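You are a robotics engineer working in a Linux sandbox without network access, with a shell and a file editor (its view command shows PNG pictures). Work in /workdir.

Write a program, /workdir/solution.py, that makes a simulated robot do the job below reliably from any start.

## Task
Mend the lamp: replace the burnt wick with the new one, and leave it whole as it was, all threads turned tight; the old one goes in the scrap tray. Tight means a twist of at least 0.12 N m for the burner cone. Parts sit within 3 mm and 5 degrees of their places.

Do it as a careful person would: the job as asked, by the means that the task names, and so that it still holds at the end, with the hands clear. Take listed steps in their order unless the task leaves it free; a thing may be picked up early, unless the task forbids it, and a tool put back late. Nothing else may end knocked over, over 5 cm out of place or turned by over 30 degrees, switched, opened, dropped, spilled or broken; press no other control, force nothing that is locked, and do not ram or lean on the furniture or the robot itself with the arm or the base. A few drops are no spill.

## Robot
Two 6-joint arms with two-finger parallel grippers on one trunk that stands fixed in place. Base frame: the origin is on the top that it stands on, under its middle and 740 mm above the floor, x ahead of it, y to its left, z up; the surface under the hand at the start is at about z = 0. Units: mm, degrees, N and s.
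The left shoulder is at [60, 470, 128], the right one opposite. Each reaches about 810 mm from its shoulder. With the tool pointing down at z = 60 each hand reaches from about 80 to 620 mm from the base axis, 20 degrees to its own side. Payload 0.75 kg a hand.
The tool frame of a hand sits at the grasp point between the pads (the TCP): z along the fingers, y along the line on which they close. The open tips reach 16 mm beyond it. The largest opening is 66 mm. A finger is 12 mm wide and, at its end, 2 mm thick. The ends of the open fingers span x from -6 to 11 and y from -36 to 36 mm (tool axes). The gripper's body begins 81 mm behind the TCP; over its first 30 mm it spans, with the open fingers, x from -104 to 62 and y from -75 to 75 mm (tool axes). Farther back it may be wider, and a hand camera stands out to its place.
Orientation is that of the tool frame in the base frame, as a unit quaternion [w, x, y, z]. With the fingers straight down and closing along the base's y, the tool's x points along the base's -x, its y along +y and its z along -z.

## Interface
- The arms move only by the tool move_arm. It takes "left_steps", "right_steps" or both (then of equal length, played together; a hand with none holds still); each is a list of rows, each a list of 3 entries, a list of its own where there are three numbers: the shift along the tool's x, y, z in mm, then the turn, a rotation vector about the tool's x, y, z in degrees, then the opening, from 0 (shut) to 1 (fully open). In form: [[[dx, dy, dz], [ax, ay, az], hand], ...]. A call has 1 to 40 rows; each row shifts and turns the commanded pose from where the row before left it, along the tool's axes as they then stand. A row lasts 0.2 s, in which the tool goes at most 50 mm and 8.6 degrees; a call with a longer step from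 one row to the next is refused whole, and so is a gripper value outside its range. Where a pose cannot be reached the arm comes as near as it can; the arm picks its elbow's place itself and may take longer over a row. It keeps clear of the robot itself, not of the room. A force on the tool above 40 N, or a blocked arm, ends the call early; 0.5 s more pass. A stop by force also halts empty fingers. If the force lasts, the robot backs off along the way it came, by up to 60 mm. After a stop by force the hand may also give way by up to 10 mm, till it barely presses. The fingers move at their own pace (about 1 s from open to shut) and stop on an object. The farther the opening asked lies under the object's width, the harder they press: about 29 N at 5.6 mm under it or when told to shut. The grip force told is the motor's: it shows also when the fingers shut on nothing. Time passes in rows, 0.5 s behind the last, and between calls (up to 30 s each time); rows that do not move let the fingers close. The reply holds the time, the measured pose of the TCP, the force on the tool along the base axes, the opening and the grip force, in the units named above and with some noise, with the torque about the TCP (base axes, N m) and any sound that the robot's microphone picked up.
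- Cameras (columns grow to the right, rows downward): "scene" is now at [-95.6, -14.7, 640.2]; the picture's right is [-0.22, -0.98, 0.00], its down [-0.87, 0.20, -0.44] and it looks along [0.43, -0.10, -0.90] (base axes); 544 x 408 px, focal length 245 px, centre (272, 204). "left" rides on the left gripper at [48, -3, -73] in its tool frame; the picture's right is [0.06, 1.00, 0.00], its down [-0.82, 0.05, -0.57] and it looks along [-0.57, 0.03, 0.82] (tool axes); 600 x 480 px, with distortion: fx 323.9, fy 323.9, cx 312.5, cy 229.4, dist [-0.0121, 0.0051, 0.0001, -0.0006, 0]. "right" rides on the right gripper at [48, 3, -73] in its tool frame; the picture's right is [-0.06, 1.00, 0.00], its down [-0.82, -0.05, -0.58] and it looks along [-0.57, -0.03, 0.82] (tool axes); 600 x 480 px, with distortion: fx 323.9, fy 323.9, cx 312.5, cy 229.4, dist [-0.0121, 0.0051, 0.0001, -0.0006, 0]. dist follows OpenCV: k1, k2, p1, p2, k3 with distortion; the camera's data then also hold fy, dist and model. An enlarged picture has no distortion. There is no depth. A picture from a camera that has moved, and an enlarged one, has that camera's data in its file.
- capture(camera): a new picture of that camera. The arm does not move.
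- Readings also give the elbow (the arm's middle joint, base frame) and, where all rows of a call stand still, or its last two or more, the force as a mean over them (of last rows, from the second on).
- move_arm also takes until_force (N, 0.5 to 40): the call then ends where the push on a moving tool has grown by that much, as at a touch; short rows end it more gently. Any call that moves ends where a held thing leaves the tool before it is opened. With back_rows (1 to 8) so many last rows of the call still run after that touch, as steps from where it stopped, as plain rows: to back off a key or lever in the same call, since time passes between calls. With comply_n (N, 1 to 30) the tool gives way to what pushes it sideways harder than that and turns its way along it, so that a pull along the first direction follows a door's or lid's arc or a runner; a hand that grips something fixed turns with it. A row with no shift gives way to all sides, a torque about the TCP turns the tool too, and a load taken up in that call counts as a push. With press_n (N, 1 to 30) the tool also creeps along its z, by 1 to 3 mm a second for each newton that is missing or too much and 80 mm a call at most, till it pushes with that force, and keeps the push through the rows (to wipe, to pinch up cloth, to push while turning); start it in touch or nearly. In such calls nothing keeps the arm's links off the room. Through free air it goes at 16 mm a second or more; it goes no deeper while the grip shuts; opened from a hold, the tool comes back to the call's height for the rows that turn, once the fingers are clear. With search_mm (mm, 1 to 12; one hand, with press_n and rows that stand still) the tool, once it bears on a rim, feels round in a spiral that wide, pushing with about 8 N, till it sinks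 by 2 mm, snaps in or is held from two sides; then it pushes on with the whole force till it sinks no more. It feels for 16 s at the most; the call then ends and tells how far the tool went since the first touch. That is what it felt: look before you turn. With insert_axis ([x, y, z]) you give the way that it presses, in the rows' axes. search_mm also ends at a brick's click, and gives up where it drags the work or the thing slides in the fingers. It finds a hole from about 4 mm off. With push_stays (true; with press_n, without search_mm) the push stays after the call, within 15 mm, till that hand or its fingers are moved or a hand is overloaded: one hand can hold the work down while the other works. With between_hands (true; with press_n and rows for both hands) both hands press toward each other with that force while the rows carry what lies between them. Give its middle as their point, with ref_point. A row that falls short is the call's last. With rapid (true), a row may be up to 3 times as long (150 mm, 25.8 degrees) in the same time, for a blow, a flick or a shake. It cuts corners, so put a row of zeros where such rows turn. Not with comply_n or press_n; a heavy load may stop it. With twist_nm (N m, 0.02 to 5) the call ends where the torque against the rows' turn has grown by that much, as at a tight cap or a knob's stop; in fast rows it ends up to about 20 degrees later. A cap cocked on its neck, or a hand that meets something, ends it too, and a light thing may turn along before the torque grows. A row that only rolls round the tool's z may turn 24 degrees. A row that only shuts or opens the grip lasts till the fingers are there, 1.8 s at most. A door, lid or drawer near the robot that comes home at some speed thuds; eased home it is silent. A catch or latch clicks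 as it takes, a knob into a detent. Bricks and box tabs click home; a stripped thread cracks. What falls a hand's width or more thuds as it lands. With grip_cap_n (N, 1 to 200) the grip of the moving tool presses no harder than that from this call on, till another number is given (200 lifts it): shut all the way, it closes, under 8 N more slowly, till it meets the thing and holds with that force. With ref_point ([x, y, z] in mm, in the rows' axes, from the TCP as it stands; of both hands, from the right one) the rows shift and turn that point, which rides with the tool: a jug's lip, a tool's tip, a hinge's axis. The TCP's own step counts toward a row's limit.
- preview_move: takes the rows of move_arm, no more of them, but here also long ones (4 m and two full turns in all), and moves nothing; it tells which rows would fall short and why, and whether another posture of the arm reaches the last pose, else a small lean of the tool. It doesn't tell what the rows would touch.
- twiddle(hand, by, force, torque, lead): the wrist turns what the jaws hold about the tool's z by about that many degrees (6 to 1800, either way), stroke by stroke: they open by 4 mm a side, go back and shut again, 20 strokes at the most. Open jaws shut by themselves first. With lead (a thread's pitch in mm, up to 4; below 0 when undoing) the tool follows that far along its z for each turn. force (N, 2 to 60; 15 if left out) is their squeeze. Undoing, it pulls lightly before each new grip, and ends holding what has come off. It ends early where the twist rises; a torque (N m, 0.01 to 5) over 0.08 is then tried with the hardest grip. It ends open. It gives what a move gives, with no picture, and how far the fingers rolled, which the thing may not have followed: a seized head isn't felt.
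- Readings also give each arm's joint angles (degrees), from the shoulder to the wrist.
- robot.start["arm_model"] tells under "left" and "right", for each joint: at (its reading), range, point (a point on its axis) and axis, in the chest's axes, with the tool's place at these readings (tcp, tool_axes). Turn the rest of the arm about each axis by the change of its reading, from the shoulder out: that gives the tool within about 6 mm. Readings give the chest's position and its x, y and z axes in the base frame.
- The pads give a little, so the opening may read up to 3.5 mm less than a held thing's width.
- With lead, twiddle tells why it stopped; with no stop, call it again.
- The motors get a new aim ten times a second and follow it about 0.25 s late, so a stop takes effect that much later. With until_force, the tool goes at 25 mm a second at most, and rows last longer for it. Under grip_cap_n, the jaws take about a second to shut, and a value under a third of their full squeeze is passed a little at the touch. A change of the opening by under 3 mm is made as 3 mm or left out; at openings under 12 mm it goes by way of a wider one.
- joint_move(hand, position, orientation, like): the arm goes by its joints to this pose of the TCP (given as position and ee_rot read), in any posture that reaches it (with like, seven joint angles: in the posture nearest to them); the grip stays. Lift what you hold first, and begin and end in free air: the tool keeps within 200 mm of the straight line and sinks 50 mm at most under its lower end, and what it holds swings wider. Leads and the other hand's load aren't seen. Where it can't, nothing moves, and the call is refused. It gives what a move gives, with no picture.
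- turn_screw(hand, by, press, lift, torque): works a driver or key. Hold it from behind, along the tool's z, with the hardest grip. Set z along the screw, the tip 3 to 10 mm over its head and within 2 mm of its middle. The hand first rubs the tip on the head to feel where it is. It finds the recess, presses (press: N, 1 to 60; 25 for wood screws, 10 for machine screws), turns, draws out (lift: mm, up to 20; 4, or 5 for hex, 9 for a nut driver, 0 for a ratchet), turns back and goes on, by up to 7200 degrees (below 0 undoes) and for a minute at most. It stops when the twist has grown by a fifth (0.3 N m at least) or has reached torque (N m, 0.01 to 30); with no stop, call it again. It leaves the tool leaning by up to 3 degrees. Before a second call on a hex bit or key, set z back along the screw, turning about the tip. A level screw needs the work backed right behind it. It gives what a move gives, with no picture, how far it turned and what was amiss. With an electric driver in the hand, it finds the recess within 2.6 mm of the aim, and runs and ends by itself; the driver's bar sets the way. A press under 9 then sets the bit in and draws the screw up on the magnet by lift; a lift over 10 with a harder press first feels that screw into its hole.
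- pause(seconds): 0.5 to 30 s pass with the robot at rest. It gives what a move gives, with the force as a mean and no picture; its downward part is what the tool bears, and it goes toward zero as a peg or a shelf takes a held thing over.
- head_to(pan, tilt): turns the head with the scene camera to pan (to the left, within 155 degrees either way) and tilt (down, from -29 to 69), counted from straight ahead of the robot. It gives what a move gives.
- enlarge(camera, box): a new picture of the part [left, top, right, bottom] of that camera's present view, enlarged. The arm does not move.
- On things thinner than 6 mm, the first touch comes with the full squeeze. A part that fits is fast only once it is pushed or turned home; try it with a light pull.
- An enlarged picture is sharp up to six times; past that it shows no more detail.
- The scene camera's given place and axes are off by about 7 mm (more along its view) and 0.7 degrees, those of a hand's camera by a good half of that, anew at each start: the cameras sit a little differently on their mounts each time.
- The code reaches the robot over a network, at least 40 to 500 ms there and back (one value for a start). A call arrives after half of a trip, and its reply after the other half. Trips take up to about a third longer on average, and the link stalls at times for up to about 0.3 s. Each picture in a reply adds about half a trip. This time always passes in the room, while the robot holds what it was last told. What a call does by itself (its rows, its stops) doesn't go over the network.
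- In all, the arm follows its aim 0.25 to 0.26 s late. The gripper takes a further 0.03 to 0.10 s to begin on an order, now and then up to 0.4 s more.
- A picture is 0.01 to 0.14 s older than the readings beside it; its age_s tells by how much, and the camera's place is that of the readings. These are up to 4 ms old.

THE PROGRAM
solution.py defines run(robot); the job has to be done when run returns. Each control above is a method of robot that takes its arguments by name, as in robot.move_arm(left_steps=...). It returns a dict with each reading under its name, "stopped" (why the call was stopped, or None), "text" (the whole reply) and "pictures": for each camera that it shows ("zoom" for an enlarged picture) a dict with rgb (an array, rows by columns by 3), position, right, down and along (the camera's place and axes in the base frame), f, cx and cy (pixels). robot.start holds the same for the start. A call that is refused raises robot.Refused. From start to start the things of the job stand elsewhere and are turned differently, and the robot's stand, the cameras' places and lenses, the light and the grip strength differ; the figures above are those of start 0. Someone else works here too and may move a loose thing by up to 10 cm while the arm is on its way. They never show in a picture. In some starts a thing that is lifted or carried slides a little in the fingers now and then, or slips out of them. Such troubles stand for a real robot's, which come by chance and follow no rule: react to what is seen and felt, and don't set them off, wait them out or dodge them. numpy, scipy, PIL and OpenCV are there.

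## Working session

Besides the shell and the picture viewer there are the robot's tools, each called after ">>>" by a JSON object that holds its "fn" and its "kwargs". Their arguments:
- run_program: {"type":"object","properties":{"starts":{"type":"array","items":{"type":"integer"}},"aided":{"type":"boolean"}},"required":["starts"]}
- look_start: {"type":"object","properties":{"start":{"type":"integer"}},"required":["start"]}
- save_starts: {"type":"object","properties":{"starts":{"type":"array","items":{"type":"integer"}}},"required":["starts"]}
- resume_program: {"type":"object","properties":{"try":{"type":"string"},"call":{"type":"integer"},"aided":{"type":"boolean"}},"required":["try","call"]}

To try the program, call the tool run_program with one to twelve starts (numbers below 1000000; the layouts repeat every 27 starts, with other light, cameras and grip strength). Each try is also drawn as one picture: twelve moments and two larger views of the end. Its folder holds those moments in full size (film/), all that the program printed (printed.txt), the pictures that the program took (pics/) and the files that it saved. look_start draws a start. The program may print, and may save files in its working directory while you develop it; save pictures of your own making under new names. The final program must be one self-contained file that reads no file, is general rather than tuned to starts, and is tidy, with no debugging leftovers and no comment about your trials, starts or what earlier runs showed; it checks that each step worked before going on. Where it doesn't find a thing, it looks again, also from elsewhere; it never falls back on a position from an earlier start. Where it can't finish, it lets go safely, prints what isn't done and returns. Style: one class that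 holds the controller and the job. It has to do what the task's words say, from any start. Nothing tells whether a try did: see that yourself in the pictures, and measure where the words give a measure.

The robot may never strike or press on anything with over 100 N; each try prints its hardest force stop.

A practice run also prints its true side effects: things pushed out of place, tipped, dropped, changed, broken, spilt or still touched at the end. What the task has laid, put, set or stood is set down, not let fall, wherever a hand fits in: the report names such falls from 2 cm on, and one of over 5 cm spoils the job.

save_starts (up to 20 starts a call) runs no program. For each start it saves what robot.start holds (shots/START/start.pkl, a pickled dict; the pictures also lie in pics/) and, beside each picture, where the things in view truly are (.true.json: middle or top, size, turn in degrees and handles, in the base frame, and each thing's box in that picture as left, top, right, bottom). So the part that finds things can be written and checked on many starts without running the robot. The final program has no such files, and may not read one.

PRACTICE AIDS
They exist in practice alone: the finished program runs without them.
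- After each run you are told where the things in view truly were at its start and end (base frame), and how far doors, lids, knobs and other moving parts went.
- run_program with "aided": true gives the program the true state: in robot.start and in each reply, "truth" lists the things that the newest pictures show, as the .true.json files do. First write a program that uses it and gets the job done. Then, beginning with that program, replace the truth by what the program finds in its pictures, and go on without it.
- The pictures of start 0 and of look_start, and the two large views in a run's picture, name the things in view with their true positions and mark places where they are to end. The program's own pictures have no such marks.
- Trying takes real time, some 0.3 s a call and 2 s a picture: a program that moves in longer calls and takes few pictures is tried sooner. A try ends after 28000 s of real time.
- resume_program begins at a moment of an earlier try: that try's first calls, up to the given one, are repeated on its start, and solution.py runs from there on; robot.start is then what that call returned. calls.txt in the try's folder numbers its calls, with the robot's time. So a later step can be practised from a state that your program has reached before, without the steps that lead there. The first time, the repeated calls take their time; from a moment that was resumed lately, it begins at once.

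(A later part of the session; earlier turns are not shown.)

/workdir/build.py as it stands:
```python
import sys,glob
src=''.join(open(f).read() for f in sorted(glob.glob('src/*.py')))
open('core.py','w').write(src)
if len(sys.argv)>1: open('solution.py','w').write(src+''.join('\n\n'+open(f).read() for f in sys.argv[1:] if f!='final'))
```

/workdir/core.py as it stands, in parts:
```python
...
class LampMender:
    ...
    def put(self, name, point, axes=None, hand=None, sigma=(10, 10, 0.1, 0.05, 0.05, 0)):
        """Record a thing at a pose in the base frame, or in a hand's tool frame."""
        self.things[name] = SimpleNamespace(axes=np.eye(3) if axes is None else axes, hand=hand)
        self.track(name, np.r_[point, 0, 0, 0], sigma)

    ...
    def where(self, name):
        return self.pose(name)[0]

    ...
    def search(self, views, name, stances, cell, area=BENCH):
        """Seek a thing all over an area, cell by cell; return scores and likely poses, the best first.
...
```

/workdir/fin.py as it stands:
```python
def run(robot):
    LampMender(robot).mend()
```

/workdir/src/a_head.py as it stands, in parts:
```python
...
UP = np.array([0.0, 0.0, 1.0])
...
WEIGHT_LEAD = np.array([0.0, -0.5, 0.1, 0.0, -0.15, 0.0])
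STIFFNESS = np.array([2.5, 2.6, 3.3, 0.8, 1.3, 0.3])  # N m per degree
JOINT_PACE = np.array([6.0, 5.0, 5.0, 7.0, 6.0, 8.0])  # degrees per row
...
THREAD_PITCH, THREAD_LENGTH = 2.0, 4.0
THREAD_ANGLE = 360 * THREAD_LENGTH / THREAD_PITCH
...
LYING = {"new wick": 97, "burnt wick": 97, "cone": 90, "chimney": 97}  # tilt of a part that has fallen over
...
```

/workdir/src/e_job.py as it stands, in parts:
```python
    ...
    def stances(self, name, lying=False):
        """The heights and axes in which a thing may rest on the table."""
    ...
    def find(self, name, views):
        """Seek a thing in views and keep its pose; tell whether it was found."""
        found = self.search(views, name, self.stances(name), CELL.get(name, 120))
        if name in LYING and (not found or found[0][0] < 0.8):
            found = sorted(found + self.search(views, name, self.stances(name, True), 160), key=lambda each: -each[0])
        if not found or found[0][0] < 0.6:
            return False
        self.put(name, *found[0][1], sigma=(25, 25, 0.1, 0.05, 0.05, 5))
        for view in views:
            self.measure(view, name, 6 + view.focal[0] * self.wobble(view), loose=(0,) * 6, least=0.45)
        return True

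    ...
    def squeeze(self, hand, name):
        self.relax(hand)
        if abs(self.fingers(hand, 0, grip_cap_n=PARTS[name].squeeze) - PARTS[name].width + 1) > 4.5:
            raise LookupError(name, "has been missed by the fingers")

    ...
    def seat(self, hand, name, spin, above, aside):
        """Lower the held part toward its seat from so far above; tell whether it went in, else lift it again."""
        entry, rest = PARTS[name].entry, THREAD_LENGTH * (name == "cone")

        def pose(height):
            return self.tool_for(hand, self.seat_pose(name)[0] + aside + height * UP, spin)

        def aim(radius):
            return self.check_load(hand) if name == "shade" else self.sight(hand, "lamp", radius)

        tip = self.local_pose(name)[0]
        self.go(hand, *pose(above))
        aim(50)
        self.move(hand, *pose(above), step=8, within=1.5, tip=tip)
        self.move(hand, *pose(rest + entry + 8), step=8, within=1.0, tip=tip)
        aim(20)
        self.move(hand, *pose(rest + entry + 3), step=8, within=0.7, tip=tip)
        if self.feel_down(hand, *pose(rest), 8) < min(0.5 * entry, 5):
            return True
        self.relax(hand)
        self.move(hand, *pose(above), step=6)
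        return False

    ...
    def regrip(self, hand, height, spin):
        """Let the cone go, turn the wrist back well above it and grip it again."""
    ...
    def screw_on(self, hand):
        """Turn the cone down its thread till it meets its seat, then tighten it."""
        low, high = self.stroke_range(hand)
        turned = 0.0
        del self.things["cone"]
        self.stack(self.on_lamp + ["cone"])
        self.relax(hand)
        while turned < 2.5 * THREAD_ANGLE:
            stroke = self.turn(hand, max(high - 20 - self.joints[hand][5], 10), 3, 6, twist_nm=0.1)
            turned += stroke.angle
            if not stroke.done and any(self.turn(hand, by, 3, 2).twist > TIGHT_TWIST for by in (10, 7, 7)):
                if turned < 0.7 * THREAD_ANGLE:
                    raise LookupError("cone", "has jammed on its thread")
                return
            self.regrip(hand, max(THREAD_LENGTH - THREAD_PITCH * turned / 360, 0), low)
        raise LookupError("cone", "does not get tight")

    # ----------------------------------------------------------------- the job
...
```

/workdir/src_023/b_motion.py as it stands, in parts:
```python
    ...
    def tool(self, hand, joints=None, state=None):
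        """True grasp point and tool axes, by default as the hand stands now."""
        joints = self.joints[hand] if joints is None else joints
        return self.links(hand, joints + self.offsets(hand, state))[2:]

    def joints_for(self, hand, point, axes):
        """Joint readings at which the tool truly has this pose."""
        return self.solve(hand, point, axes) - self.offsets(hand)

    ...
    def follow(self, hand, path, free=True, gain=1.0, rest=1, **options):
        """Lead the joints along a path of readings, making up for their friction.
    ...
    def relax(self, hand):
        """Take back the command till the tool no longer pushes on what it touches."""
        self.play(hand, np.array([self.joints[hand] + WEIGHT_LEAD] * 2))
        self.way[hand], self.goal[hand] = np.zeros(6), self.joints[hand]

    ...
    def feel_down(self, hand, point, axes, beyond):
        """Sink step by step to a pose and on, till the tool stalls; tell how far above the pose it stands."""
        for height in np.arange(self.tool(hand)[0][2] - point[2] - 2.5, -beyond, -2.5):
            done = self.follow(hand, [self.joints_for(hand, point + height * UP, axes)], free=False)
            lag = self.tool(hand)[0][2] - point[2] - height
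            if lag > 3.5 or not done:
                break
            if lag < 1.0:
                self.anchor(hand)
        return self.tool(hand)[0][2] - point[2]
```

```bash
cd /workdir && cat src/d_plan.py; cat dbg.py exp.py; cat sm.sh lg.sh
```

```text
    # ---------------------------------------------------------------- planning

    def hand_points(self, hand, opening):
        """Points on the fingers, the gripper's body and what it holds, in the tool frame."""
        points = [(x, side * (opening / 2 + y), 16.7 - depth)
                  for depth, side in product((0, 6, 14, 24, 36, 50, 65, 80), (1, -1))
                  for x, y in product((-2 - 0.17 * depth, 9 + 0.23 * depth), (0, 2 + 0.3 * depth))]
        for x, y, z in product(np.linspace(-104, 62, 7), np.linspace(-75, 75, 7), (-81, -111, -160)):
            if z == -81 or abs(y) == 75 or abs(x + 21) == 83:
                rounded = 110 / max(np.hypot(x, y), 110)
                points.append((x * rounded, y * rounded, z))
        if self.held(hand):
            point, axes = self.local_pose(self.held(hand))
            points += [point + axes @ (r * np.cos(angle), r * np.sin(angle), z)
                       for r, z in self.bands(self.held(hand))[0].reshape(-1, 2)[::3]
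                       for angle in np.radians(np.arange(0, 360, 45))]
        return np.array(points)

    def distance(self, name, points):
        """About how far points are from a thing; below zero inside it."""
        point, axes = self.pose(name)
        x, y, z = np.moveaxis((points - point) @ axes, -1, 0)
        if name in FACES:
            half, (y0, z0), (y1, z1), _ = FACES[name][0]
            above = ((z - z0) * (y1 - y0) - (y - y0) * (z1 - z0)) / np.hypot(y1 - y0, z1 - z0)
            return np.max([np.abs(x) - half, y0 - y, y - y1, z - z1, above], axis=0)
        radius, nearest = np.hypot(x, y), np.inf
        for r0, z0, r1, z1 in self.bands(name)[0]:
            if z1 > z0:
                nearest = np.minimum(nearest, np.maximum(radius - max(r0, r1), np.maximum(z0 - z, z - z1)))
        return nearest

    def room(self, points, ignore=()):
        """How far points are from the robot's trunk and from all that stands on the table."""
        x, y, z = np.moveaxis(points, -1, 0)
        gaps = [np.hypot(x - MAST_TOP[0] * z / MAST_TOP[2], y) - 25, np.maximum(np.hypot(x, y) - 55, z - 105)]
        gaps += [np.maximum(np.hypot(x - at[0], y - at[1]) - 110, z - at[2]) for at in self.shoulder.values()]
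        gaps += [self.distance(name, points) for name, thing in self.things.items() if not thing.hand and name not in ignore]
        return np.min(gaps, axis=0)

    def clearance(self, hand, joints, opening, ignore=()):
        """Least room round the arm, its hand and its load, for arrays of joint readings.

        The table counts for the gripper's body, and for all of the hand unless it is ignored.
        """
        elbow, wrist, point, axes = self.links(hand, joints + self.offsets(hand))
        own = self.hand_points(hand, opening)
        points = point[..., None, :] + own @ np.swapaxes(axes, -1, -2)
        share = np.linspace(0, 1, 7)[:, None]
        arm = np.concatenate([elbow[..., None, :] + share * (end - elbow)[..., None, :]
                              for end in (wrist, (elbow + self.shoulder[hand]) / 2)], axis=-2)
        low = points[..., own[:, 2] < -80 if "table" in ignore else slice(None), 2]
        return np.min([self.room(points, ignore).min(-1), self.room(arm, ignore).min(-1) - 45, low.min(-1)], axis=0)

    def choose(self, hand, points, axes, rises, opening, ignore, costs=0.0):
        """Cost and index of the best of some tool poses, from which the tool must also rise so far."""
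        joints = self.joints_for(hand, points[:, None] + np.outer(rises, UP), axes[:, None])
        slack = np.minimum(joints - JOINT_LOW, JOINT_HIGH - joints)
        cramped = np.maximum(1 - slack / (20, 8, 45, 40, 8, 20), 0) ** 2
        costs = costs + 4 * cramped.sum(-1).max(-1) + np.abs(joints[:, 0]) @ (0, 0, 0, 0.01, 0, 0.003)
        costs = np.where(self.within_range(joints).all(1), costs, np.inf)
        best = np.inf, 0
        for index in np.argsort(costs):
            if costs[index] >= best[0]:
                break
            room = self.clearance(hand, joints[index], opening, ignore).min()
            if room > 3:
                best = min(best, (costs[index] + 5 * max(1 - room / 25, 0) ** 2, index))
        return best

    def travel(self, hand, goal):
        """Go to joint readings by the quickest way that keeps clear of everything."""
        start, detours = self.joints[hand], []
        for joints in (start, goal):
            point, axes = self.tool(hand, joints)
            raised = self.joints_for(hand, point + np.outer((30, 70, 120, 180, 250), UP), axes)
            drawn_in = [np.r_[joints[0], arm, joints[5]] for arm in ((-27, 90, 0, 117), (-5, 70, 0, 115))]
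            detours.append([joints, *raised[self.within_range(raised)], *drawn_in])
        ways = [self.through([start, first, second, goal]) for first, second in product(*detours)]
        best = np.inf, None
        for path in sorted(ways, key=len):
            if len(path) < best[0]:
                room = self.clearance(hand, np.vstack([start, path]), self.width(hand))
                points = self.tool(hand, np.vstack([start, path]))[0]
                wanted = np.min([room[end] + 0.3 * np.linalg.norm(points - points[end], axis=1) for end in (0, -1)], axis=0)
                if room.min() > min(room[0], room[-1], 10) - 3:
                    best = min(best, (len(path) + 2 * np.max(np.minimum(wanted, 30) - room), path), key=lambda way: way[0])
        if best[1] is None:
            raise RuntimeError(f"the {hand} hand finds no clear way")
        if not self.follow(hand, best[1]):
            raise LookupError("lamp", f"or something else has stopped the {hand} hand")

    def through(self, corners):
        """Joint readings, row by row, along straight legs between corners."""
        legs = [a + np.outer(self.easing(np.abs((b - a) / JOINT_PACE).max()), b - a)
                for a, b in zip(corners, corners[1:]) if np.abs(b - a).max() > 1e-6]
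        return np.vstack(legs or corners[-1:])

    def go(self, hand, point, axes):
        """Travel to a true pose, after the other arm has got out of the way."""
        for other in set(HANDS) - {hand}:
            self.stow(other)
        self.travel(hand, self.joints_for(hand, point, axes))

    def lookout(self, hand, inward, reach=180, height=360):
        """Joint readings for looking over the table from a waist turned inward by so much."""
        heading = -inward if hand == "left" else inward
        point = self.shoulder[hand] * (1, 1, 0) + self.about(2, heading) @ (reach, 0, height)
        return self.joints_for(hand, point, self.pointing_down(heading))

    def stow(self, hand):
        if abs(self.tool(hand)[0][1]) < 380 or self.tool(hand)[0][2] < 300:
            self.travel(hand, self.lookout(hand, 20))

import pickle, copy, time, traceback, functools
np.set_printoptions(precision=1, suppress=True, linewidth=200)
LOG = open('log.txt', 'w')
def say(*a):
    print(*a, file=LOG, flush=True)


class Spy:
    def __init__(self, robot):
        self.robot, self.start, self.Refused = robot, robot.start, robot.Refused
        self.log, self.shots, self.truth = [('start', {}, self.lean(robot.start))], 0, {}
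        self.note(robot.start)

    @staticmethod
    def lean(r):
        d = dict(r)
        d['pictures'] = {c: {a: b for a, b in p.items() if a != 'rgb'} for c, p in r.get('pictures', {}).items()}
        d.pop('arm_model', None)
        return d

    def note(self, r):
        for t in r.get('truth') or []:
            if 'centre' in t: self.truth[t['name']] = t

    def __getattr__(self, name):
        def call(**kw):
            r = getattr(self.robot, name)(**kw)
            self.log.append((name, kw, self.lean(r)))
            self.note(r)
            self.shots += bool(r.get('pictures'))
            if r.get('stopped') or name not in ('move_arm', 'capture', 'enlarge') or 'out of reach' in r['text'] or 'sound' in r['text'].lower():
                say('   !! call', len(self.log) - 1, name, '|', r.get('stopped'), '|', ' '.join(l for l in r['text'].splitlines() if not l.startswith(('left_', 'right_', 'chest', 'head', 'clock')))[:300])
            return r
        return call


TRUE = {'lamp': 'blue lamp base', 'cone': 'burner cone', 'chimney': 'glass chimney', 'shade': 'lamp shade', 'tray': 'scrap tray'}
class Dev(LampMender):
    KEEP = ('state', 'covariance', 'slot', 'things', 'shapes', 'joints', 'on_lamp', 'lamp_hand')

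    def __init__(self, robot):
        self.records = []
        super().__init__(Spy(robot))

    def stamp(self):
        return 'c%d t%.0f' % (len(self.robot.log) - 1, self.reading['clock'])

    def view_of(self, camera, picture):
        view = super().view_of(camera, picture)
        view.shot = self.robot.shots
        self.record(view, 'snap', ())
        return view

    def record(self, view, what, args):
        d = {k: copy.deepcopy(getattr(self, k)) for k in self.KEEP}
        d['reading'] = Spy.lean(self.reading)
        self.records.append(dict(self=d, shot=view.shot, camera=view.camera, what=what, args=args, call=len(self.robot.log) - 1, truth=dict(self.robot.truth)))

    def true_of(self, name):
        t = self.robot.truth.get(TRUE.get(name, name))
        return 'true %s z%.0f tilt %s yaw %s' % (np.array(t['centre'][:2]), t['foot_top_z'][0], t['tilt'], t['yaw']) if t else ''

    def best_fit(self, *a):
        self.last_fit = super().best_fit(*a); return self.last_fit

    def sits(self, view, name):
        self.record(view, 'sits', (name,)); r = super().sits(view, name); f = self.last_fit
        say('     ', self.stamp(), 'shot', view.shot, 'sits', name, r, f and 'm%.2f q%.2f s%.0f d%s' % (f.merit, f.quality, f.strain, (f.state - self.state)[self.slot[name]]), self.true_of(name), '|', self.true_of('lamp')); return r

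    def in_tray(self, hand, name):
        r = super().in_tray(hand, name); say('      in_tray', r, self.true_of(name)); return r

    def attempt(self, action, *a):
        def logged(*a):
            try: action(*a)
            except Exception: say(traceback.format_exc()); raise
        return super().attempt(logged, *a)

    def recover(self, name):
        say('  #### recover', name); return super().recover(name)

    def seat(self, hand, name, *a):
        self.checkpoint('seat_' + name.replace(' ', '')); r = super().seat(hand, name, *a); self.checkpoint('seated_' + name.replace(' ', '')); say('    SEAT', r); return r

    def measure(self, view, name, *a, **k):
        self.record(view, 'measure', (name, a, k))
        self.last_fit = None
        before = self.local_pose(name)[0].copy() if name in self.things else 0
        ok = super().measure(view, name, *a, **k)
        f = self.last_fit
        extra = ''
        if name in self.things:
            extra = '%s d%s' % (self.where(name), self.local_pose(name)[0] - before)
            if self.things[name].hand: extra += ' inhand %s rot %s' % (self.local_pose(name)[0], self.state[self.slot[name]][3:5])
        say('     ', self.stamp(), 'shot', view.shot, 'rec', len(self.records) - 1, view.camera, 'measure', name, 'ok' if ok else 'NO', f and ('m%.2f q%.2f s%.0f' % (f.merit, f.quality, f.strain)), extra, self.true_of(name))
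        return ok

    def search(self, views, name, *a, **k):
        t = time.time()
        found = super().search(views, name, *a, **k)
        say('     search', name, '%.0fs' % (time.time() - t), [(round(s, 2), p[0].round().tolist()) for s, p in found[:4]])
        return found

    def tell(self, hand, tag, aim=None):
        p, R = self.tool(hand)
        r = self.reading
        say('   ', self.stamp(), tag, hand, 'tcp', p, '' if aim is None else 'err %s' % (p - aim), 'F', r[hand + '_contact_force'], 'Tz', r[hand + '_ft_torque'][2], 'w', r[hand + '_grip_width'], 'q', self.joints[hand].round())

    def move(self, hand, point, *a, **k):
        n = len(self.robot.log); r = super().move(hand, point, *a, **k); self.tell(hand, 'move*%d' % (len(self.robot.log) - n), point); return r

    def travel(self, hand, goal):
        super().travel(hand, goal); self.tell(hand, 'travel', self.tool(hand, goal)[0])

    def feel_down(self, hand, point, *a):
        self.feeling = point
        try: return super().feel_down(hand, point, *a)
        finally: self.feeling = None

    def follow(self, hand, *a, **k):
        r = super().follow(hand, *a, **k)
        if getattr(self, 'feeling', None) is not None: self.tell(hand, '  feel %.1f' % (self.tool(hand, a[0][-1])[0][2] - self.feeling[2]), self.feeling)
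        return r

    def squeeze(self, hand, name):
        try: super().squeeze(hand, name)
        finally: self.tell(hand, 'squeeze %s' % self.reading[hand + '_grasp_force'])

    def relax(self, hand):
        r, p = self.reading, self.tool(hand)[0]; super().relax(hand)
        say('    relax: F', r[hand + '_contact_force'], 'Tz', r[hand + '_ft_torque'][2], 'moved', self.tool(hand)[0] - p)

    def turn(self, hand, by, *a, **k):
        r = super().turn(hand, by, *a, **k); self.tell(hand, 'turn %.0f %s -> %.0f %s tw%.2f' % (by, a, r.angle, r.done, r.twist))
        if self.robot.truth: self.robot.capture(camera=hand); say('        ', self.true_of('lamp'), '|', self.true_of('cone'))
        return r

    def choose(self, hand, points, axes, *a):
        r = super().choose(hand, points, axes, *a); len(a[0]) == 2 and say('    choose', hand, '%.1f' % r[0], points[r[1]], 'z', axes[r[1]][:, 2].round(2).tolist()); return r

    def pick(self, name, g):
        say('    grasp', g.hand, '%.1f' % g.cost, 'z', g.axes[:, 2].round(2).tolist(), 'hover %.0f lift %.0f' % (g.hover, g.lift)); return super().pick(name, g)

    def bring(self, name, place):
        self.checkpoint('%s>%s' % (name.replace(' ', ''), place)); say('=====', self.stamp(), name, place); return super().bring(name, place)

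    def dump(self):
        pickle.dump(dict(points=getattr(self, 'points', {}), log=self.robot.log, records=self.records, last={k: getattr(self, k) for k in self.KEEP}), open('log.pkl', 'wb'))

    def checkpoint(self, tag):
        d = copy.deepcopy({k: v for k, v in self.__dict__.items() if k not in ('robot', 'records', 'points', 'last_fit', 'reading')})
        d['reading'] = Spy.lean(self.reading)
        self.__dict__.setdefault('points', {})[tag] = (len(self.robot.log) - 1, d)

    @classmethod
    def restore(cls, robot, blob):
        import base64, zlib
        self = cls.__new__(cls)
        self.__dict__.update(pickle.loads(zlib.decompress(base64.b64decode(blob))))
        self.robot, self.records = Spy(robot), []
        return self
def run(robot):
    m = Dev(robot)
    try:
        m.mend()
        print('finished', m.stamp())
    except Exception as e:
        say(traceback.format_exc()); print('FAILED', m.stamp(), repr(e))
    finally:
        m.dump()
#!/bin/bash
# sm.sh RUN : one line per step and mishap
sed -e 's/\[ */[/g; s/  */ /g; s/\. / /g; s/\.\]/]/g' runs/$1/log.txt | awk '
/=====/{printf "\n%s %s>%s:", $2,$4,$NF; next}
/ turn /{match($0,/-> [0-9]+ [A-Z]/); t=substr($0,RSTART+3,RLENGTH-3); match($0,/tw[-0-9.]+/); printf " %s%s", t, (t+0<20? substr($0,RSTART,RLENGTH):""); next}
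/SEAT/{printf " %s", ($2=="True"?"IN":"RIM"); next}
/Error/{printf " [%s]", $0; next}
/^ true/{printf "(%s,%s y%d)", $2,$3,$8; next}
/####/{printf " #%s", $3; next}
/ sits /{match($0,/m[-0-9.]+/); s=$0; sub(/.* sits /,"",s); split(s,a," m"); printf " sits:%s m%s", a[1], substr(a[2],1,4); next}
/measure.* NO /{printf " NO:%s(%s)", $9, $11; next}
{f=0}
END{print ""}' | grep -v '^ NO'
#!/bin/bash
# lg.sh RUN [from-pattern] [lines]
sed -e 's/\[ */[/g; s/  */ /g; s/\. / /g; s/\.\]/]/g; s/ measure / /; s/ left / /; s/ right / /' runs/$1/log.txt | grep -v '^ *File\|^ *\^\|^Traceback' | awk -v p="${2:-.}" '$0~p{f=1} f' | head -${3:-200} | cut -c1-${4:-190}
```

```bash
cd /workdir && python3 - <<'EOF'
import re
def sub(path, old, new):
    s=open(path).read()
    assert s.count(old)==1, (path, old, s.count(old))
    open(path,'w').write(s.replace(old,new))
sub('src/a_head.py','''STIFFNESS = np''','''DEAD_BAND = np.array([0.1, 0.0, 0.0, 0.2, 0.0, 0.5])  # smaller corrections would only overshoot
STIFFNESS = np''')
sub('src/b_motion.py','''            done = self.follow(hand, [self.joints_for(hand, point + height * UP, axes)], free=False)
            lag = self.tool(hand)[0][2] - point[2] - height
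            if lag > 3.5 or not done:
''','''            joints, goal = self.joints_for(hand, point + height * UP, axes), self.goal[hand]
            done = self.follow(hand, [np.where(np.abs(joints - goal) < DEAD_BAND, goal, joints)], free=False)
            lag = self.tool(hand)[0][2] - point[2] - height
            if lag > (3.5 if self.reading[hand + "_contact_force"][2] > 9 else 6.5) or not done:
''')
sub('src/e_job.py','''        if self.feel_down(hand, *pose(rest), 8) < min(0.5 * entry, 5):''','''        if self.feel_down(hand, *pose(rest), 3 if name == "cone" else 8) < min(0.5 * entry, 5):''')
sub('src/e_job.py','''        self.relax(hand)
        while turned < 2.5 * THREAD_ANGLE:
            stroke =''','''        while turned < 2.5 * THREAD_ANGLE:
            self.regrip(hand, max(THREAD_LENGTH - THREAD_PITCH * turned / 360, 0), low)
            stroke =''')
sub('src/e_job.py','''                return
            self.regrip(hand, max(THREAD_LENGTH - THREAD_PITCH * turned / 360, 0), low)
''','''                return
''')
sub('src/e_job.py','''        if name in LYING and (not found or found[0][0] < 0.8):
            found = sorted(found + self.search(views, name, self.stances(name, True), 160), key=lambda each: -each[0])
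        if not found or found[0][0] < 0.6:
            return False
        self.put(name, *found[0][1], sigma''','''        if name in LYING and (not found or found[0][0] < 0.8):
            found += self.search(views, name, self.stances(name, True), 160)
        score, pose = max(found, key=lambda each: each[0] + 0.12 * each[1][1][2, 2], default=(0, None))
        if score < 0.6:
            return False
        self.put(name, *pose, sigma''')
sub('src/e_job.py','''"""Seek a thing in views and keep its pose; tell whether it was found."""''','''"""Seek a thing in views, rather upright than lying, and keep its pose; tell whether it was found."""''')
EOF
python3 build.py fin.py && python3 -c "import solution" && ls runs | tail -3
```

```text
023_start4
023_start7
023_start8
```

```bash
cd /workdir && python3 build.py dbg.py exp.py && rm -rf src_024 && cp -r src src_024 && df -h /workdir | tail -1 && du -sh runs
```

```text
/dev/vda        252G  3.4G   78G   5% /
1.8G	runs
```

>>> {"fn": "run_program", "kwargs": {"starts": [12,5,6,9,11,13,14,16,17,18,19,21], "aided": true}}

```text
start 12: the program ran to its end; ended at 696 s after 405 calls; force stops 0; side effects: none; picture: runs/024_start12/film.png
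truly, at the start (base frame, mm): blue lamp base middle [116.0, 199.0, 67.0], turned -34.0 degrees; new wick middle [271.0, 16.0, 26.0], turned 176.0 degrees; glass chimney middle [116.0, 199.0, 175.0], turned -34.0 degrees; lamp shade middle [116.0, 199.0, 165.0], turned -34.0 degrees; scrap tray top [59.0, -206.0, 4.0], turned -67.0 degrees; leaflet middle [333.0, 273.0, 133.0], turned -93.0 degrees
truly, at the end (base frame, mm): blue lamp base middle [115.0, 210.0, 67.0], turned -38.0 degrees; new wick middle [115.0, 210.0, 126.0], turned -124.0 degrees; glass chimney middle [114.0, 210.0, 175.0], turned -50.0 degrees; lamp shade middle [116.0, 209.0, 165.0], turned -39.0 degrees; burner cone middle [115.0, 210.0, 128.0], turned 143.0 degrees; burnt wick middle [60.0, -185.0, 12.0], turned 6.0 degrees; scrap tray top [59.0, -206.0, 4.0], turned -67.0 degrees; leaflet middle [333.0, 273.0, 133.0], turned -93.0 degrees; scrap tray middle [59.0, -206.0, 11.0], turned -67.0 degrees
The lamp is mended and the burnt wick is in the tray.
finished c405 t696

start 5: the program ran to its end; ended at 737 s after 399 calls; force stops 0; side effects: none; picture: runs/024_start5/film.png
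truly, at the start (base frame, mm): blue lamp base middle [76.0, 189.0, 67.0], turned -109.0 degrees; new wick middle [263.0, 3.0, 26.0], turned -47.0 degrees; glass chimney middle [76.0, 189.0, 175.0], turned -109.0 degrees; lamp shade middle [76.0, 189.0, 165.0], turned -109.0 degrees; scrap tray top [241.0, -202.0, 4.0], turned -98.0 degrees; leaflet middle [380.0, 457.0, 133.0], turned -85.0 degrees; scrap tray middle [241.0, -202.0, 11.0], turned -98.0 degrees
truly, at the end (base frame, mm): blue lamp base middle [76.0, 198.0, 67.0], turned -111.0 degrees; new wick middle [77.0, 198.0, 126.0], turned -80.0 degrees; glass chimney middle [77.0, 198.0, 175.0], turned -97.0 degrees; lamp shade middle [76.0, 198.0, 165.0], turned -113.0 degrees; burner cone middle [76.0, 198.0, 128.0], turned 58.0 degrees; burnt wick middle [241.0, -191.0, 12.0], turned 152.0 degrees; scrap tray top [241.0, -203.0, 4.0], turned -98.0 degrees; leaflet middle [380.0, 457.0, 133.0], turned -85.0 degrees; scrap tray middle [241.0, -203.0, 11.0], turned -98.0 degrees
The lamp is mended and the burnt wick is in the tray.
finished c399 t737

start 6: the program ran to its end; ended at 768 s after 409 calls; force stops 0; side effects: none; picture: runs/024_start6/film.png
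truly, at the start (base frame, mm): blue lamp base middle [258.0, -47.0, 67.0], turned -20.0 degrees; new wick middle [138.0, 126.0, 26.0], turned 43.0 degrees; glass chimney middle [258.0, -47.0, 175.0], turned -20.0 degrees; lamp shade middle [258.0, -47.0, 165.0], turned -20.0 degrees; scrap tray top [217.0, -242.0, 4.0], turned -102.0 degrees; leaflet middle [450.0, 367.0, 133.0], turned -97.0 degrees; scrap tray middle [217.0, -242.0, 11.0], turned -102.0 degrees
truly, at the end (base frame, mm): blue lamp base middle [260.0, -53.0, 67.0], turned -22.0 degrees; new wick middle [259.0, -52.0, 126.0], turned 26.0 degrees; glass chimney middle [259.0, -52.0, 175.0], turned -153.0 degrees; lamp shade middle [259.0, -51.0, 165.0], turned -34.0 degrees; burnt wick middle [212.0, -240.0, 12.0], turned -136.0 degrees; scrap tray top [217.0, -243.0, 4.0], turned -102.0 degrees; leaflet middle [450.0, 367.0, 133.0], turned -97.0 degrees; scrap tray middle [217.0, -243.0, 11.0], turned -102.0 degrees
The lamp is mended and the burnt wick is in the tray.
finished c409 t768

start 9: the program ran to its end; ended at 738 s after 398 calls; force stops 0; side effects: none; picture: runs/024_start9/film.png
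truly, at the start (base frame, mm): blue lamp base middle [101.0, 147.0, 67.0], turned -35.0 degrees; new wick middle [137.0, -14.0, 26.0], turned -173.0 degrees; glass chimney middle [101.0, 147.0, 175.0], turned -35.0 degrees; lamp shade middle [101.0, 147.0, 165.0], turned -35.0 degrees; scrap tray top [181.0, -161.0, 4.0], turned -126.0 degrees; leaflet middle [354.0, 469.0, 133.0], turned -100.0 degrees
truly, at the end (base frame, mm): blue lamp base middle [87.0, 158.0, 67.0], turned -30.0 degrees; new wick middle [86.0, 158.0, 126.0], turned -172.0 degrees; glass chimney middle [87.0, 157.0, 175.0], turned -37.0 degrees; lamp shade middle [88.0, 158.0, 165.0], turned -40.0 degrees; burner cone middle [87.0, 158.0, 128.0], turned 122.0 degrees; burnt wick middle [177.0, -140.0, 12.0], turned 19.0 degrees; scrap tray top [181.0, -161.0, 4.0], turned -126.0 degrees; leaflet middle [354.0, 469.0, 133.0], turned -100.0 degrees; scrap tray middle [181.0, -161.0, 11.0], turned -126.0 degrees
The lamp is mended and the burnt wick is in the tray.
finished c398 t737

start 11: the program ran to its end; ended at 720 s after 454 calls; force stops 0; side effects: none; picture: runs/024_start11/film.png
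truly, at the start (base frame, mm): blue lamp base middle [214.0, 57.0, 67.0], turned -96.0 degrees; new wick middle [16.0, -134.0, 26.0], turned 87.0 degrees; glass chimney middle [214.0, 57.0, 175.0], turned -96.0 degrees; lamp shade middle [214.0, 57.0, 165.0], turned -96.0 degrees; burner cone middle [214.0, 57.0, 128.0], turned -96.0 degrees; scrap tray top [131.0, -297.0, 4.0], turned -172.0 degrees; leaflet middle [410.0, 315.0, 133.0], turned -86.0 degrees; scrap tray middle [131.0, -297.0, 11.0], turned -172.0 degrees
truly, at the end (base frame, mm): blue lamp base middle [212.0, 58.0, 67.0], turned -94.0 degrees; new wick middle [213.0, 57.0, 126.0], turned 164.0 degrees; glass chimney middle [212.0, 57.0, 175.0], turned -106.0 degrees; lamp shade middle [212.0, 56.0, 165.0], turned -91.0 degrees; burner cone middle [212.0, 58.0, 128.0], turned 67.0 degrees; burnt wick middle [131.0, -290.0, 12.0], turned 154.0 degrees; scrap tray top [130.0, -297.0, 4.0], turned -172.0 degrees; leaflet middle [410.0, 315.0, 133.0], turned -86.0 degrees; scrap tray middle [130.0, -297.0, 11.0], turned -172.0 degrees
The lamp is mended and the burnt wick is in the tray.
finished c454 t720

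start 13: the program ran to its end; ended at 802 s after 444 calls; force stops 2, the hardest at 53 N; side effects: none; picture: runs/024_start13/film.png
truly, at the start (base frame, mm): blue lamp base middle [134.0, 180.0, 67.0], turned -86.0 degrees; new wick middle [112.0, 67.0, 26.0], turned -1.0 degrees; glass chimney middle [134.0, 180.0, 175.0], turned -86.0 degrees; lamp shade middle [134.0, 180.0, 165.0], turned -86.0 degrees; scrap tray top [242.0, -218.0, 4.0], turned -83.0 degrees; leaflet middle [387.0, 381.0, 133.0], turned -101.0 degrees; scrap tray middle [242.0, -218.0, 11.0], turned -83.0 degrees
truly, at the end (base frame, mm): blue lamp base middle [134.0, 184.0, 67.0], turned -91.0 degrees; new wick middle [135.0, 184.0, 126.0], turned 26.0 degrees; glass chimney middle [133.0, 185.0, 175.0], turned -83.0 degrees; lamp shade middle [135.0, 184.0, 165.0], turned -91.0 degrees; burner cone middle [134.0, 184.0, 128.0], turned 68.0 degrees; burnt wick middle [229.0, -201.0, 12.0], turned -169.0 degrees; scrap tray top [242.0, -218.0, 4.0], turned -83.0 degrees; leaflet middle [387.0, 381.0, 133.0], turned -101.0 degrees; scrap tray middle [242.0, -218.0, 11.0], turned -83.0 degrees
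The lamp is mended and the burnt wick is in the tray.
finished c444 t802

start 14: the program ran to its end; ended at 829 s after 429 calls; force stops 0; side effects: none; picture: runs/024_start14/film.png
truly, at the start (base frame, mm): blue lamp base middle [83.0, 153.0, 67.0], turned -85.0 degrees; new wick middle [206.0, 50.0, 26.0], turned 154.0 degrees; glass chimney middle [83.0, 153.0, 175.0], turned -85.0 degrees; lamp shade middle [83.0, 153.0, 165.0], turned -85.0 degrees; scrap tray top [230.0, -193.0, 4.0], turned -122.0 degrees; leaflet middle [421.0, 439.0, 133.0], turned -93.0 degrees; scrap tray middle [230.0, -193.0, 11.0], turned -122.0 degrees
truly, at the end (base frame, mm): blue lamp base middle [83.0, 162.0, 67.0], turned -91.0 degrees; new wick middle [83.0, 163.0, 126.0], turned 124.0 degrees; glass chimney middle [82.0, 162.0, 175.0], turned -91.0 degrees; lamp shade middle [85.0, 162.0, 165.0], turned -84.0 degrees; burner cone middle [83.0, 162.0, 128.0], turned 50.0 degrees; burnt wick middle [228.0, -174.0, 12.0], turned 44.0 degrees; scrap tray top [230.0, -193.0, 4.0], turned -122.0 degrees; leaflet middle [421.0, 439.0, 133.0], turned -93.0 degrees; scrap tray middle [230.0, -193.0, 11.0], turned -122.0 degrees
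The tray is not where it was
The tray is not where it was
The lamp is mended and the burnt wick is in the tray.
finished c429 t828

start 16: the program ran to its end; ended at 900 s after 468 calls; force stops 0; side effects: none; picture: runs/024_start16/film.png
truly, at the start (base frame, mm): blue lamp base middle [228.0, 116.0, 67.0], turned -74.0 degrees; new wick middle [165.0, -56.0, 26.0], turned 150.0 degrees; glass chimney middle [228.0, 116.0, 175.0], turned -74.0 degrees; lamp shade middle [228.0, 116.0, 165.0], turned -74.0 degrees; scrap tray top [229.0, -239.0, 4.0], turned -84.0 degrees; leaflet middle [338.0, 467.0, 133.0], turned -89.0 degrees; scrap tray middle [229.0, -239.0, 11.0], turned -84.0 degrees
truly, at the end (base frame, mm): blue lamp base middle [228.0, 116.0, 67.0], turned -75.0 degrees; new wick middle [228.0, 116.0, 126.0], turned -113.0 degrees; glass chimney middle [227.0, 116.0, 175.0], turned -76.0 degrees; lamp shade middle [228.0, 118.0, 165.0], turned -92.0 degrees; burner cone middle [228.0, 116.0, 128.0], turned 160.0 degrees; burnt wick middle [231.0, -238.0, 12.0], turned 105.0 degrees; scrap tray top [229.0, -239.0, 4.0], turned -84.0 degrees; leaflet middle [338.0, 467.0, 133.0], turned -89.0 degrees; scrap tray middle [229.0, -239.0, 11.0], turned -84.0 degrees
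The lamp is mended and the burnt wick is in the tray.
finished c468 t900

start 17: the program ran to its end; ended at 837 s after 437 calls; force stops 0; side effects: none; picture: runs/024_start17/film.png
truly, at the start (base frame, mm): blue lamp base middle [150.0, 156.0, 67.0], turned -91.0 degrees; new wick middle [113.0, -13.0, 26.0], turned 31.0 degrees; glass chimney middle [150.0, 156.0, 175.0], turned -91.0 degrees; lamp shade middle [150.0, 156.0, 165.0], turned -91.0 degrees; scrap tray top [139.0, -228.0, 4.0], turned -100.0 degrees; leaflet middle [442.0, 455.0, 133.0], turned -103.0 degrees; scrap tray middle [139.0, -228.0, 11.0], turned -100.0 degrees
truly, at the end (base frame, mm): blue lamp base middle [148.0, 160.0, 67.0], turned -89.0 degrees; new wick middle [147.0, 161.0, 126.0], turned 45.0 degrees; glass chimney middle [147.0, 159.0, 175.0], turned -83.0 degrees; lamp shade middle [146.0, 160.0, 165.0], turned -84.0 degrees; burner cone middle [148.0, 160.0, 128.0], turned 106.0 degrees; burnt wick middle [140.0, -208.0, 12.0], turned 137.0 degrees; scrap tray top [139.0, -228.0, 4.0], turned -100.0 degrees; leaflet middle [442.0, 455.0, 133.0], turned -103.0 degrees; scrap tray middle [139.0, -228.0, 11.0], turned -100.0 degrees
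The chimney has slipped out of the fingers
The lamp is mended and the burnt wick is in the tray.
finished c437 t837

start 18: the program ran to its end; ended at 891 s after 494 calls; force stops 0; side effects: none; picture: runs/024_start18/film.png
truly, at the start (base frame, mm): blue lamp base middle [219.0, 74.0, 67.0], turned -119.0 degrees; new wick middle [71.0, 133.0, 26.0], turned 14.0 degrees; glass chimney middle [219.0, 74.0, 175.0], turned -119.0 degrees; lamp shade middle [219.0, 74.0, 165.0], turned -119.0 degrees; scrap tray top [219.0, -184.0, 4.0], turned -119.0 degrees; leaflet middle [305.0, 384.0, 133.0], turned -90.0 degrees; scrap tray middle [219.0, -184.0, 11.0], turned -119.0 degrees
truly, at the end (base frame, mm): blue lamp base middle [217.0, 76.0, 67.0], turned -117.0 degrees; new wick middle [217.0, 77.0, 126.0], turned 50.0 degrees; glass chimney middle [217.0, 76.0, 175.0], turned 172.0 degrees; lamp shade middle [217.0, 77.0, 165.0], turned -133.0 degrees; burner cone middle [217.0, 76.0, 128.0], turned 72.0 degrees; burnt wick middle [224.0, -173.0, 12.0], turned 50.0 degrees; scrap tray top [219.0, -184.0, 4.0], turned -119.0 degrees; leaflet middle [305.0, 384.0, 133.0], turned -90.0 degrees; scrap tray middle [219.0, -184.0, 11.0], turned -119.0 degrees
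The chimney has slipped out of the fingers
The lamp is mended and the burnt wick is in the tray.
finished c494 t891

start 19: the program ran to its end; ended at 923 s after 529 calls; force stops 0; side effects: none; picture: runs/024_start19/film.png
truly, at the start (base frame, mm): blue lamp base middle [138.0, 105.0, 67.0], turned -51.0 degrees; new wick middle [272.0, 1.0, 26.0], turned -12.0 degrees; glass chimney middle [138.0, 105.0, 175.0], turned -51.0 degrees; lamp shade middle [138.0, 105.0, 165.0], turned -51.0 degrees; scrap tray top [212.0, -215.0, 4.0], turned -125.0 degrees; leaflet middle [332.0, 464.0, 133.0], turned -77.0 degrees; scrap tray middle [212.0, -215.0, 11.0], turned -125.0 degrees
truly, at the end (base frame, mm): blue lamp base middle [134.0, 97.0, 67.0], turned -57.0 degrees; new wick middle [133.0, 97.0, 126.0], turned -34.0 degrees; glass chimney middle [133.0, 97.0, 175.0], turned -65.0 degrees; lamp shade middle [135.0, 96.0, 165.0], turned -70.0 degrees; burner cone middle [134.0, 97.0, 128.0], turned 92.0 degrees; burnt wick middle [208.0, -204.0, 12.0], turned 28.0 degrees; scrap tray top [212.0, -215.0, 4.0], turned -125.0 degrees; leaflet middle [332.0, 464.0, 133.0], turned -77.0 degrees; scrap tray middle [212.0, -215.0, 11.0], turned -125.0 degrees
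The lamp is mended and the burnt wick is in the tray.
finished c529 t923

start 21: the program ran to its end; ended at 671 s after 418 calls; force stops 0; side effects: none; picture: runs/024_start21/film.png
truly, at the start (base frame, mm): blue lamp base middle [121.0, 164.0, 67.0], turned -72.0 degrees; new wick middle [233.0, 49.0, 26.0], turned 55.0 degrees; glass chimney middle [121.0, 164.0, 175.0], turned -72.0 degrees; lamp shade middle [121.0, 164.0, 165.0], turned -72.0 degrees; scrap tray top [5.0, -155.0, 4.0], turned -116.0 degrees; leaflet middle [327.0, 481.0, 133.0], turned -86.0 degrees
truly, at the end (base frame, mm): blue lamp base middle [120.0, 166.0, 67.0], turned -73.0 degrees; new wick middle [120.0, 166.0, 126.0], turned 36.0 degrees; glass chimney middle [121.0, 167.0, 175.0], turned -77.0 degrees; lamp shade middle [122.0, 166.0, 165.0], turned -63.0 degrees; burner cone middle [120.0, 166.0, 128.0], turned 92.0 degrees; burnt wick middle [348.0, 26.0, 26.0], turned -58.0 degrees; scrap tray top [5.0, -155.0, 4.0], turned -116.0 degrees; leaflet middle [327.0, 481.0, 133.0], turned -86.0 degrees
Trouble: the left hand finds no clear way
Not done: burnt wick to the tray
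finished c418 t670
```

```bash
cd /workdir && for s in 13 14 17 18 19 21; do echo "--- $s"; ./sm.sh 024_start$s | cut -c1-420; done
```

```text
--- 13
c14 shade>table:
c44 chimney>table:
c73 cone>table: 40 T([134,180] y-86) 260 T([134,180] y-86) 300 T([134,180] y-86) 210 T([134,180] y-86)
c143 burnt>tray:
c170 new>lamp:   NO:new(NO) RIM RIM IN sits:new wick True m0.53
c266 cone>lamp: IN 280 T([134,179] y-86) 280 T([134,184] y-91)  170 F([134,184] y-91) 8 Ttw0.24([134,184] y-91) sits:cone True m0.53
c362 chimney>lamp: IN sits:chimney True m0.56
c399 shade>lamp: IN sits:shade True m0.77
--- 14
c13 shade>table: NO:lamp(m0.21)
c42 chimney>table:
c70 cone>table: 39 T([84,153] y-84) 261 T([84,153] y-84) 300 T([84,153] y-84) 209 T([84,154] y-84)
c144 burnt>tray: NO:tray(m0.05) #tray NO:tray(m0.43) NO:tray(m0.39) NO:tray(m0.22) #tray NO:tray(m0.35)
c205 new>lamp: IN sits:new wick True m0.51
c246 cone>lamp: IN 280 T([83,157] y-85) 279 T([83,160] y-88)  173 F([83,162] y-91) 9 Ttw0.20([83,162] y-91) 6 Ttw0.22([83,162] y-91) sits:cone True m0.53
c343 chimney>lamp: IN sits:chimney True m0.54
c382 shade>lamp: IN sits:shade True m0.76
--- 17
c14 shade>table:
c43 chimney>table:
c68 cone>table: 40 T([150,156] y-91) 259 T([150,156] y-91) 300 T([150,155] y-90) 211 T([151,157] y-88)
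c140 burnt>tray:
c170 new>lamp: IN sits:new wick True m0.49
c217 cone>lamp: IN 279 T([148,159] y-90) 280 T([148,160] y-89)  153 F([147,160] y-89) 8 Ttw0.26([147,160] y-89) sits:cone True m0.52
c309 chimney>lamp:  #chimney sits:chimney False m0.10 NO:chimney(m0.35) NO:chimney(m0.37) IN sits:chimney True m0.53
c388 shade>lamp: IN sits:shade True m0.76
--- 18
c15 shade>table:
c48 chimney>table:
c79 cone>table: 40 T([219,74] y-119) 260 T([219,74] y-119) 299 T([219,74] y-119) 211 T([219,75] y-119)
c149 burnt>tray:
c183 new>lamp: RIM IN sits:new wick True m0.44
c250 cone>lamp: IN 279 T([218,76] y-118) 280 T([217,76] y-118)  150 F([218,76] y-118) 8 Ttw0.26([217,76] y-118) sits:cone True m0.46
c347 chimney>lamp:  #chimney sits:chimney False m0.16 NO:chimney(m0.16) NO:chimney(m0.43) NO:chimney(None) NO:chimney(None) RIM IN sits:chimney True m0.52
c452 shade>lamp: IN sits:shade True m0.81
--- 19
c14 shade>table:
c45 chimney>table:
c72 cone>table: 40 T([138,106] y-51) 260 T([138,106] y-51) 300 T([138,106] y-52) 211 T([138,107] y-52)
c145 burnt>tray:
c174 new>lamp: IN sits:new wick True m0.50
c221 cone>lamp: IN 279 T([134,109] y-54) 280 T([134,112] y-53)  168 F([132,114] y-56) 8 Ttw0.19([132,114] y-56) 5 Ttw0.24([132,114] y-56) sits:cone True m0.54
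c315 chimney>lamp: RIM RIM RIM RIM RIM RIM IN sits:chimney True m0.49
c484 shade>lamp: IN sits:shade True m0.76
--- 21
c13 shade>table:
c42 chimney>table:
c72 cone>table: 39 T([121,164] y-72) 259 T([121,164] y-72) 300 T([121,164] y-72) 212 T([121,165] y-73)
c154 burnt>tray:
% ',>place): [ raise RuntimeError(f"the {hand} hand finds no clear way")] [RuntimeError: the left hand finds no clear way]
c189 new>lamp: IN sits:new wick True m0.47
c240 cone>lamp: IN 280 T([122,165] y-72) 280 T([121,166] y-73)  164 F([120,166] y-73) 8 Ttw0.27([120,166] y-73) sits:cone True m0.49
c333 chimney>lamp: IN sits:chimney True m0.45
c373 shade>lamp: IN sits:shade True m0.74
```

```bash
cd /workdir && ./lg.sh 024_start21 "burnt wick tray" 45 170
```

```text
===== c154 t271 burnt wick tray
 grasp 0.0 z [0.0, -0.0, -1.0] hover 40 lift 46
 c156 t276 travel tcp [111.2 158.9 188.7] err [-2.9 1.2 2.7] F [1.5, -6.6, 4.3] Tz -0.01 w 65.9 q [-79 -9 107 -0 80 -3]
 c157 t276 shot 29 rec 76 lamp ok m0.66 q0.67 s4 [114.4 160.9 -0 ] d[0.8 1.2 0 ] true [121 165] z0 tilt 0 yaw -73.0
 c158 t278 move*1 tcp [116 159.6 185.6] err [1.2 0.7 -0.4] F [-0.1, -6.1, 4.4] Tz 0.02 w 65.9 q [-79 -9 107 -0 80 -2]
 c159 t278 shot 30 rec 78 lamp ok m0.66 q0.66 s1 [114.6 160.8 -0 ] d[0.2 -0 0 ] true [121 165] z0 tilt 0 yaw -73.0
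 c162 t283 move*2 tcp [114.8 158.6 145.8] err [-0.3 -0.3 -0.2] F [1.3, -0.6, 5.5] Tz -0.02 w 35.8 q [-79 -7 113 -1 72 -3]
 c163 t283 shot 31 rec 80 lamp ok m0.64 q0.64 s1 [114.8 160.6 -0 ] d[0.2 -0.3 -0 ] true [121 165] z0 tilt 0 yaw -73.0
 relax: F [1.3, -0.6, 5.5] Tz -0.02 moved [0.4 0.2 -0.2]
 c165 t287 squeeze 17.6 tcp [116 159.3 145.4] F [1.3, -2.1, 0.5] Tz 0.02 w 10.9 q [-79 -7 113 -1 72 -2]
 c166 t289 move*1 tcp [117.7 159.4 190.6] err [1.8 0.1 -0.8] F [0.4, -1.1, -7.4] Tz -0.01 w 10.9 q [-78 -9 106 -1 81 -2]
 choose 3.9 [11.4 -150.6 43.2] z [-0.54, -0.31, -0.79]
 c167 t293 travel tcp [36.6 -98.8 176.8] err [-2.5 -1 -2.9] F [-0.5, 22.0, -6.2] Tz 0.02 w 10.9 q [-88 36 46 -9 84 33]
 c168 t293 shot 32 rec 82 burnt wick ok m0.51 q0.77 s1 [31 -107.8 132 ] d[-0.6 -0.1 0.5] inhand [1.1 -0.1 45.9] rot [0.3 -0.8] true [47 -100] z131 tilt 16 yaw -118.0
 c169 t293 shot 33 rec 84 tray ok m0.44 q0.45 s2 [-7.6 -156.9 0 ] d[-14.9 -3.9 0 ] true [5 -155] z0 tilt 0 yaw -116.0
 choose 5.1 [-1.1 -153.3 41.7] z [-0.54, -0.31, -0.78]
 try: action(*a)
 ~~~~~~^^^^
 self.checkpoint('%s>%s' % (name.replace(' ', ''), place)); say('=====', self.stamp(), name, place); return super().bring(name, place)
 ~~~~~~~~~~~~~^^^^^^^^^^^^^
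 if self.scrap(hand, name) if place == "tray" else self.fit_on(hand, name):
 ~~~~~~~~~~^^^^^^^^^^^^
 self.go(hand, points[index] + 60 * UP, tool_axes[index])
 ~~~~~~~^^^^^^^^^^^^^^^^^^^^^^^^^^^^^^^^^^^^^^^^^^^^^^^^^
 self.travel(hand, self.joints_for(hand, point, axes))
 ~~~~~~~~~~~^^^^^^^^^^^^^^^^^^^^^^^^^^^^^^^^^^^^^^^^^^
 super().travel(hand, goal); self.tell(hand, 'travel', self.tool(hand, goal)[0])
 ~~~~~~~~~~~~~~^^^^^^^^^^^^
 raise RuntimeError(f"the {hand} hand finds no clear way")
RuntimeError: the hand finds no clear way

 c170 t296 move*1 tcp [37.8 -98 208.9] err [0.5 1.3 1 ] F [-0.4, 26.1, -10.9] Tz -0.01 w 10.9 q [-89 38 37 -8 91 32]
 choose 2.3 [340.6 18.6 45.9] z [-0.0, 0.01, -1.0]
 c172 t300 travel tcp [338.7 17.3 84.9] err [-1.9 -1.3 -6 ] F [-2.3, 0.6, 2.3] Tz -0.04 w 10.9 q [-57 39 58 -1 83 4]
 c173 t300 shot 34 rec 86 burnt wick ok m0.50 q0.78 s0 [337.6 18.9 39.3] d[0.1 -0 -0.3] inhand [1.2 -0.1 45.6] rot [0.3 -0.9] true [347 26] z43 tilt 1 yaw -58.0
 c174 t302 move*1 tcp [341.9 20.7 59.1] err [1.2 2.4 3.5] F [2.5, -4.0, 4.6] Tz 0.02 w 10.9 q [-57 39 62 -0 78 5]
 c175 t303 feel 11.0 tcp [340.4 18.6 56.8] err [-0.3 0.2 11.2] F [-9.9, 17.6, -3.0] Tz 0.0 w 10.9 q [-57 40 62 -0 79 4]
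 c176 t304 feel 8.5 tcp [341.2 17.2 54 ] err [0.5 -1.2 8.4] F [1.9, -1.3, 4.6] Tz -0.01 w 10.9 q [-57 40 61 -0 78 4]
 c177 t305 feel 6.0 tcp [340.1 19.4 47.9] err [-0.7 1 2.3] F [10.0, -14.9, 1.1] Tz -0.01 w 10.9 q [-57 40 63 -0 77 4]
 c178 t306 feel 3.5 tcp [341.9 15.7 52.3] err [1.2 -2.7 6.7] F [6.8, -11.1, -1.0] Tz 0.0 w 10.9 q [-57 40 62 -0 77 4]
 c179 t307 feel 1.0 tcp [340 17.4 48.6] err [-0.7 -0.9 3.1] F [3.6, -4.7, 3.7] Tz -0.05 w 10.9 q [-57 40 63 -0 77 4]
 c180 t308 feel -1.5 tcp [340.4 16.9 48.2] err [-0.3 -1.4 2.6] F [1.6, -3.5, 4.4] Tz -0.04 w 10.9 q [-57 40 63 -0 77 4]
 c181 t309 feel -4.0 tcp [339.8 17.8 44.9] err [-0.9 -0.6 -0.7] F [2.4, -4.7, 5.1] Tz 0.03 w 10.9 q [-57 40 63 -0 76 4]
 c182 t310 feel -6.5 tcp [340.1 17.1 43.2] err [-0.6 -1.3 -2.4] F [2.0, -3.2, 5.4] Tz -0.03 w 10.9 q [-57 40 63 -0 76 4]
 c183 t312 feel -9.0 tcp [339.8 17 41.3] err [-1 -1.4 -4.3] F [6.4, -9.8, 12.1] Tz 0.01 w 10.9 q [-57 40 64 -0 75 4]
```

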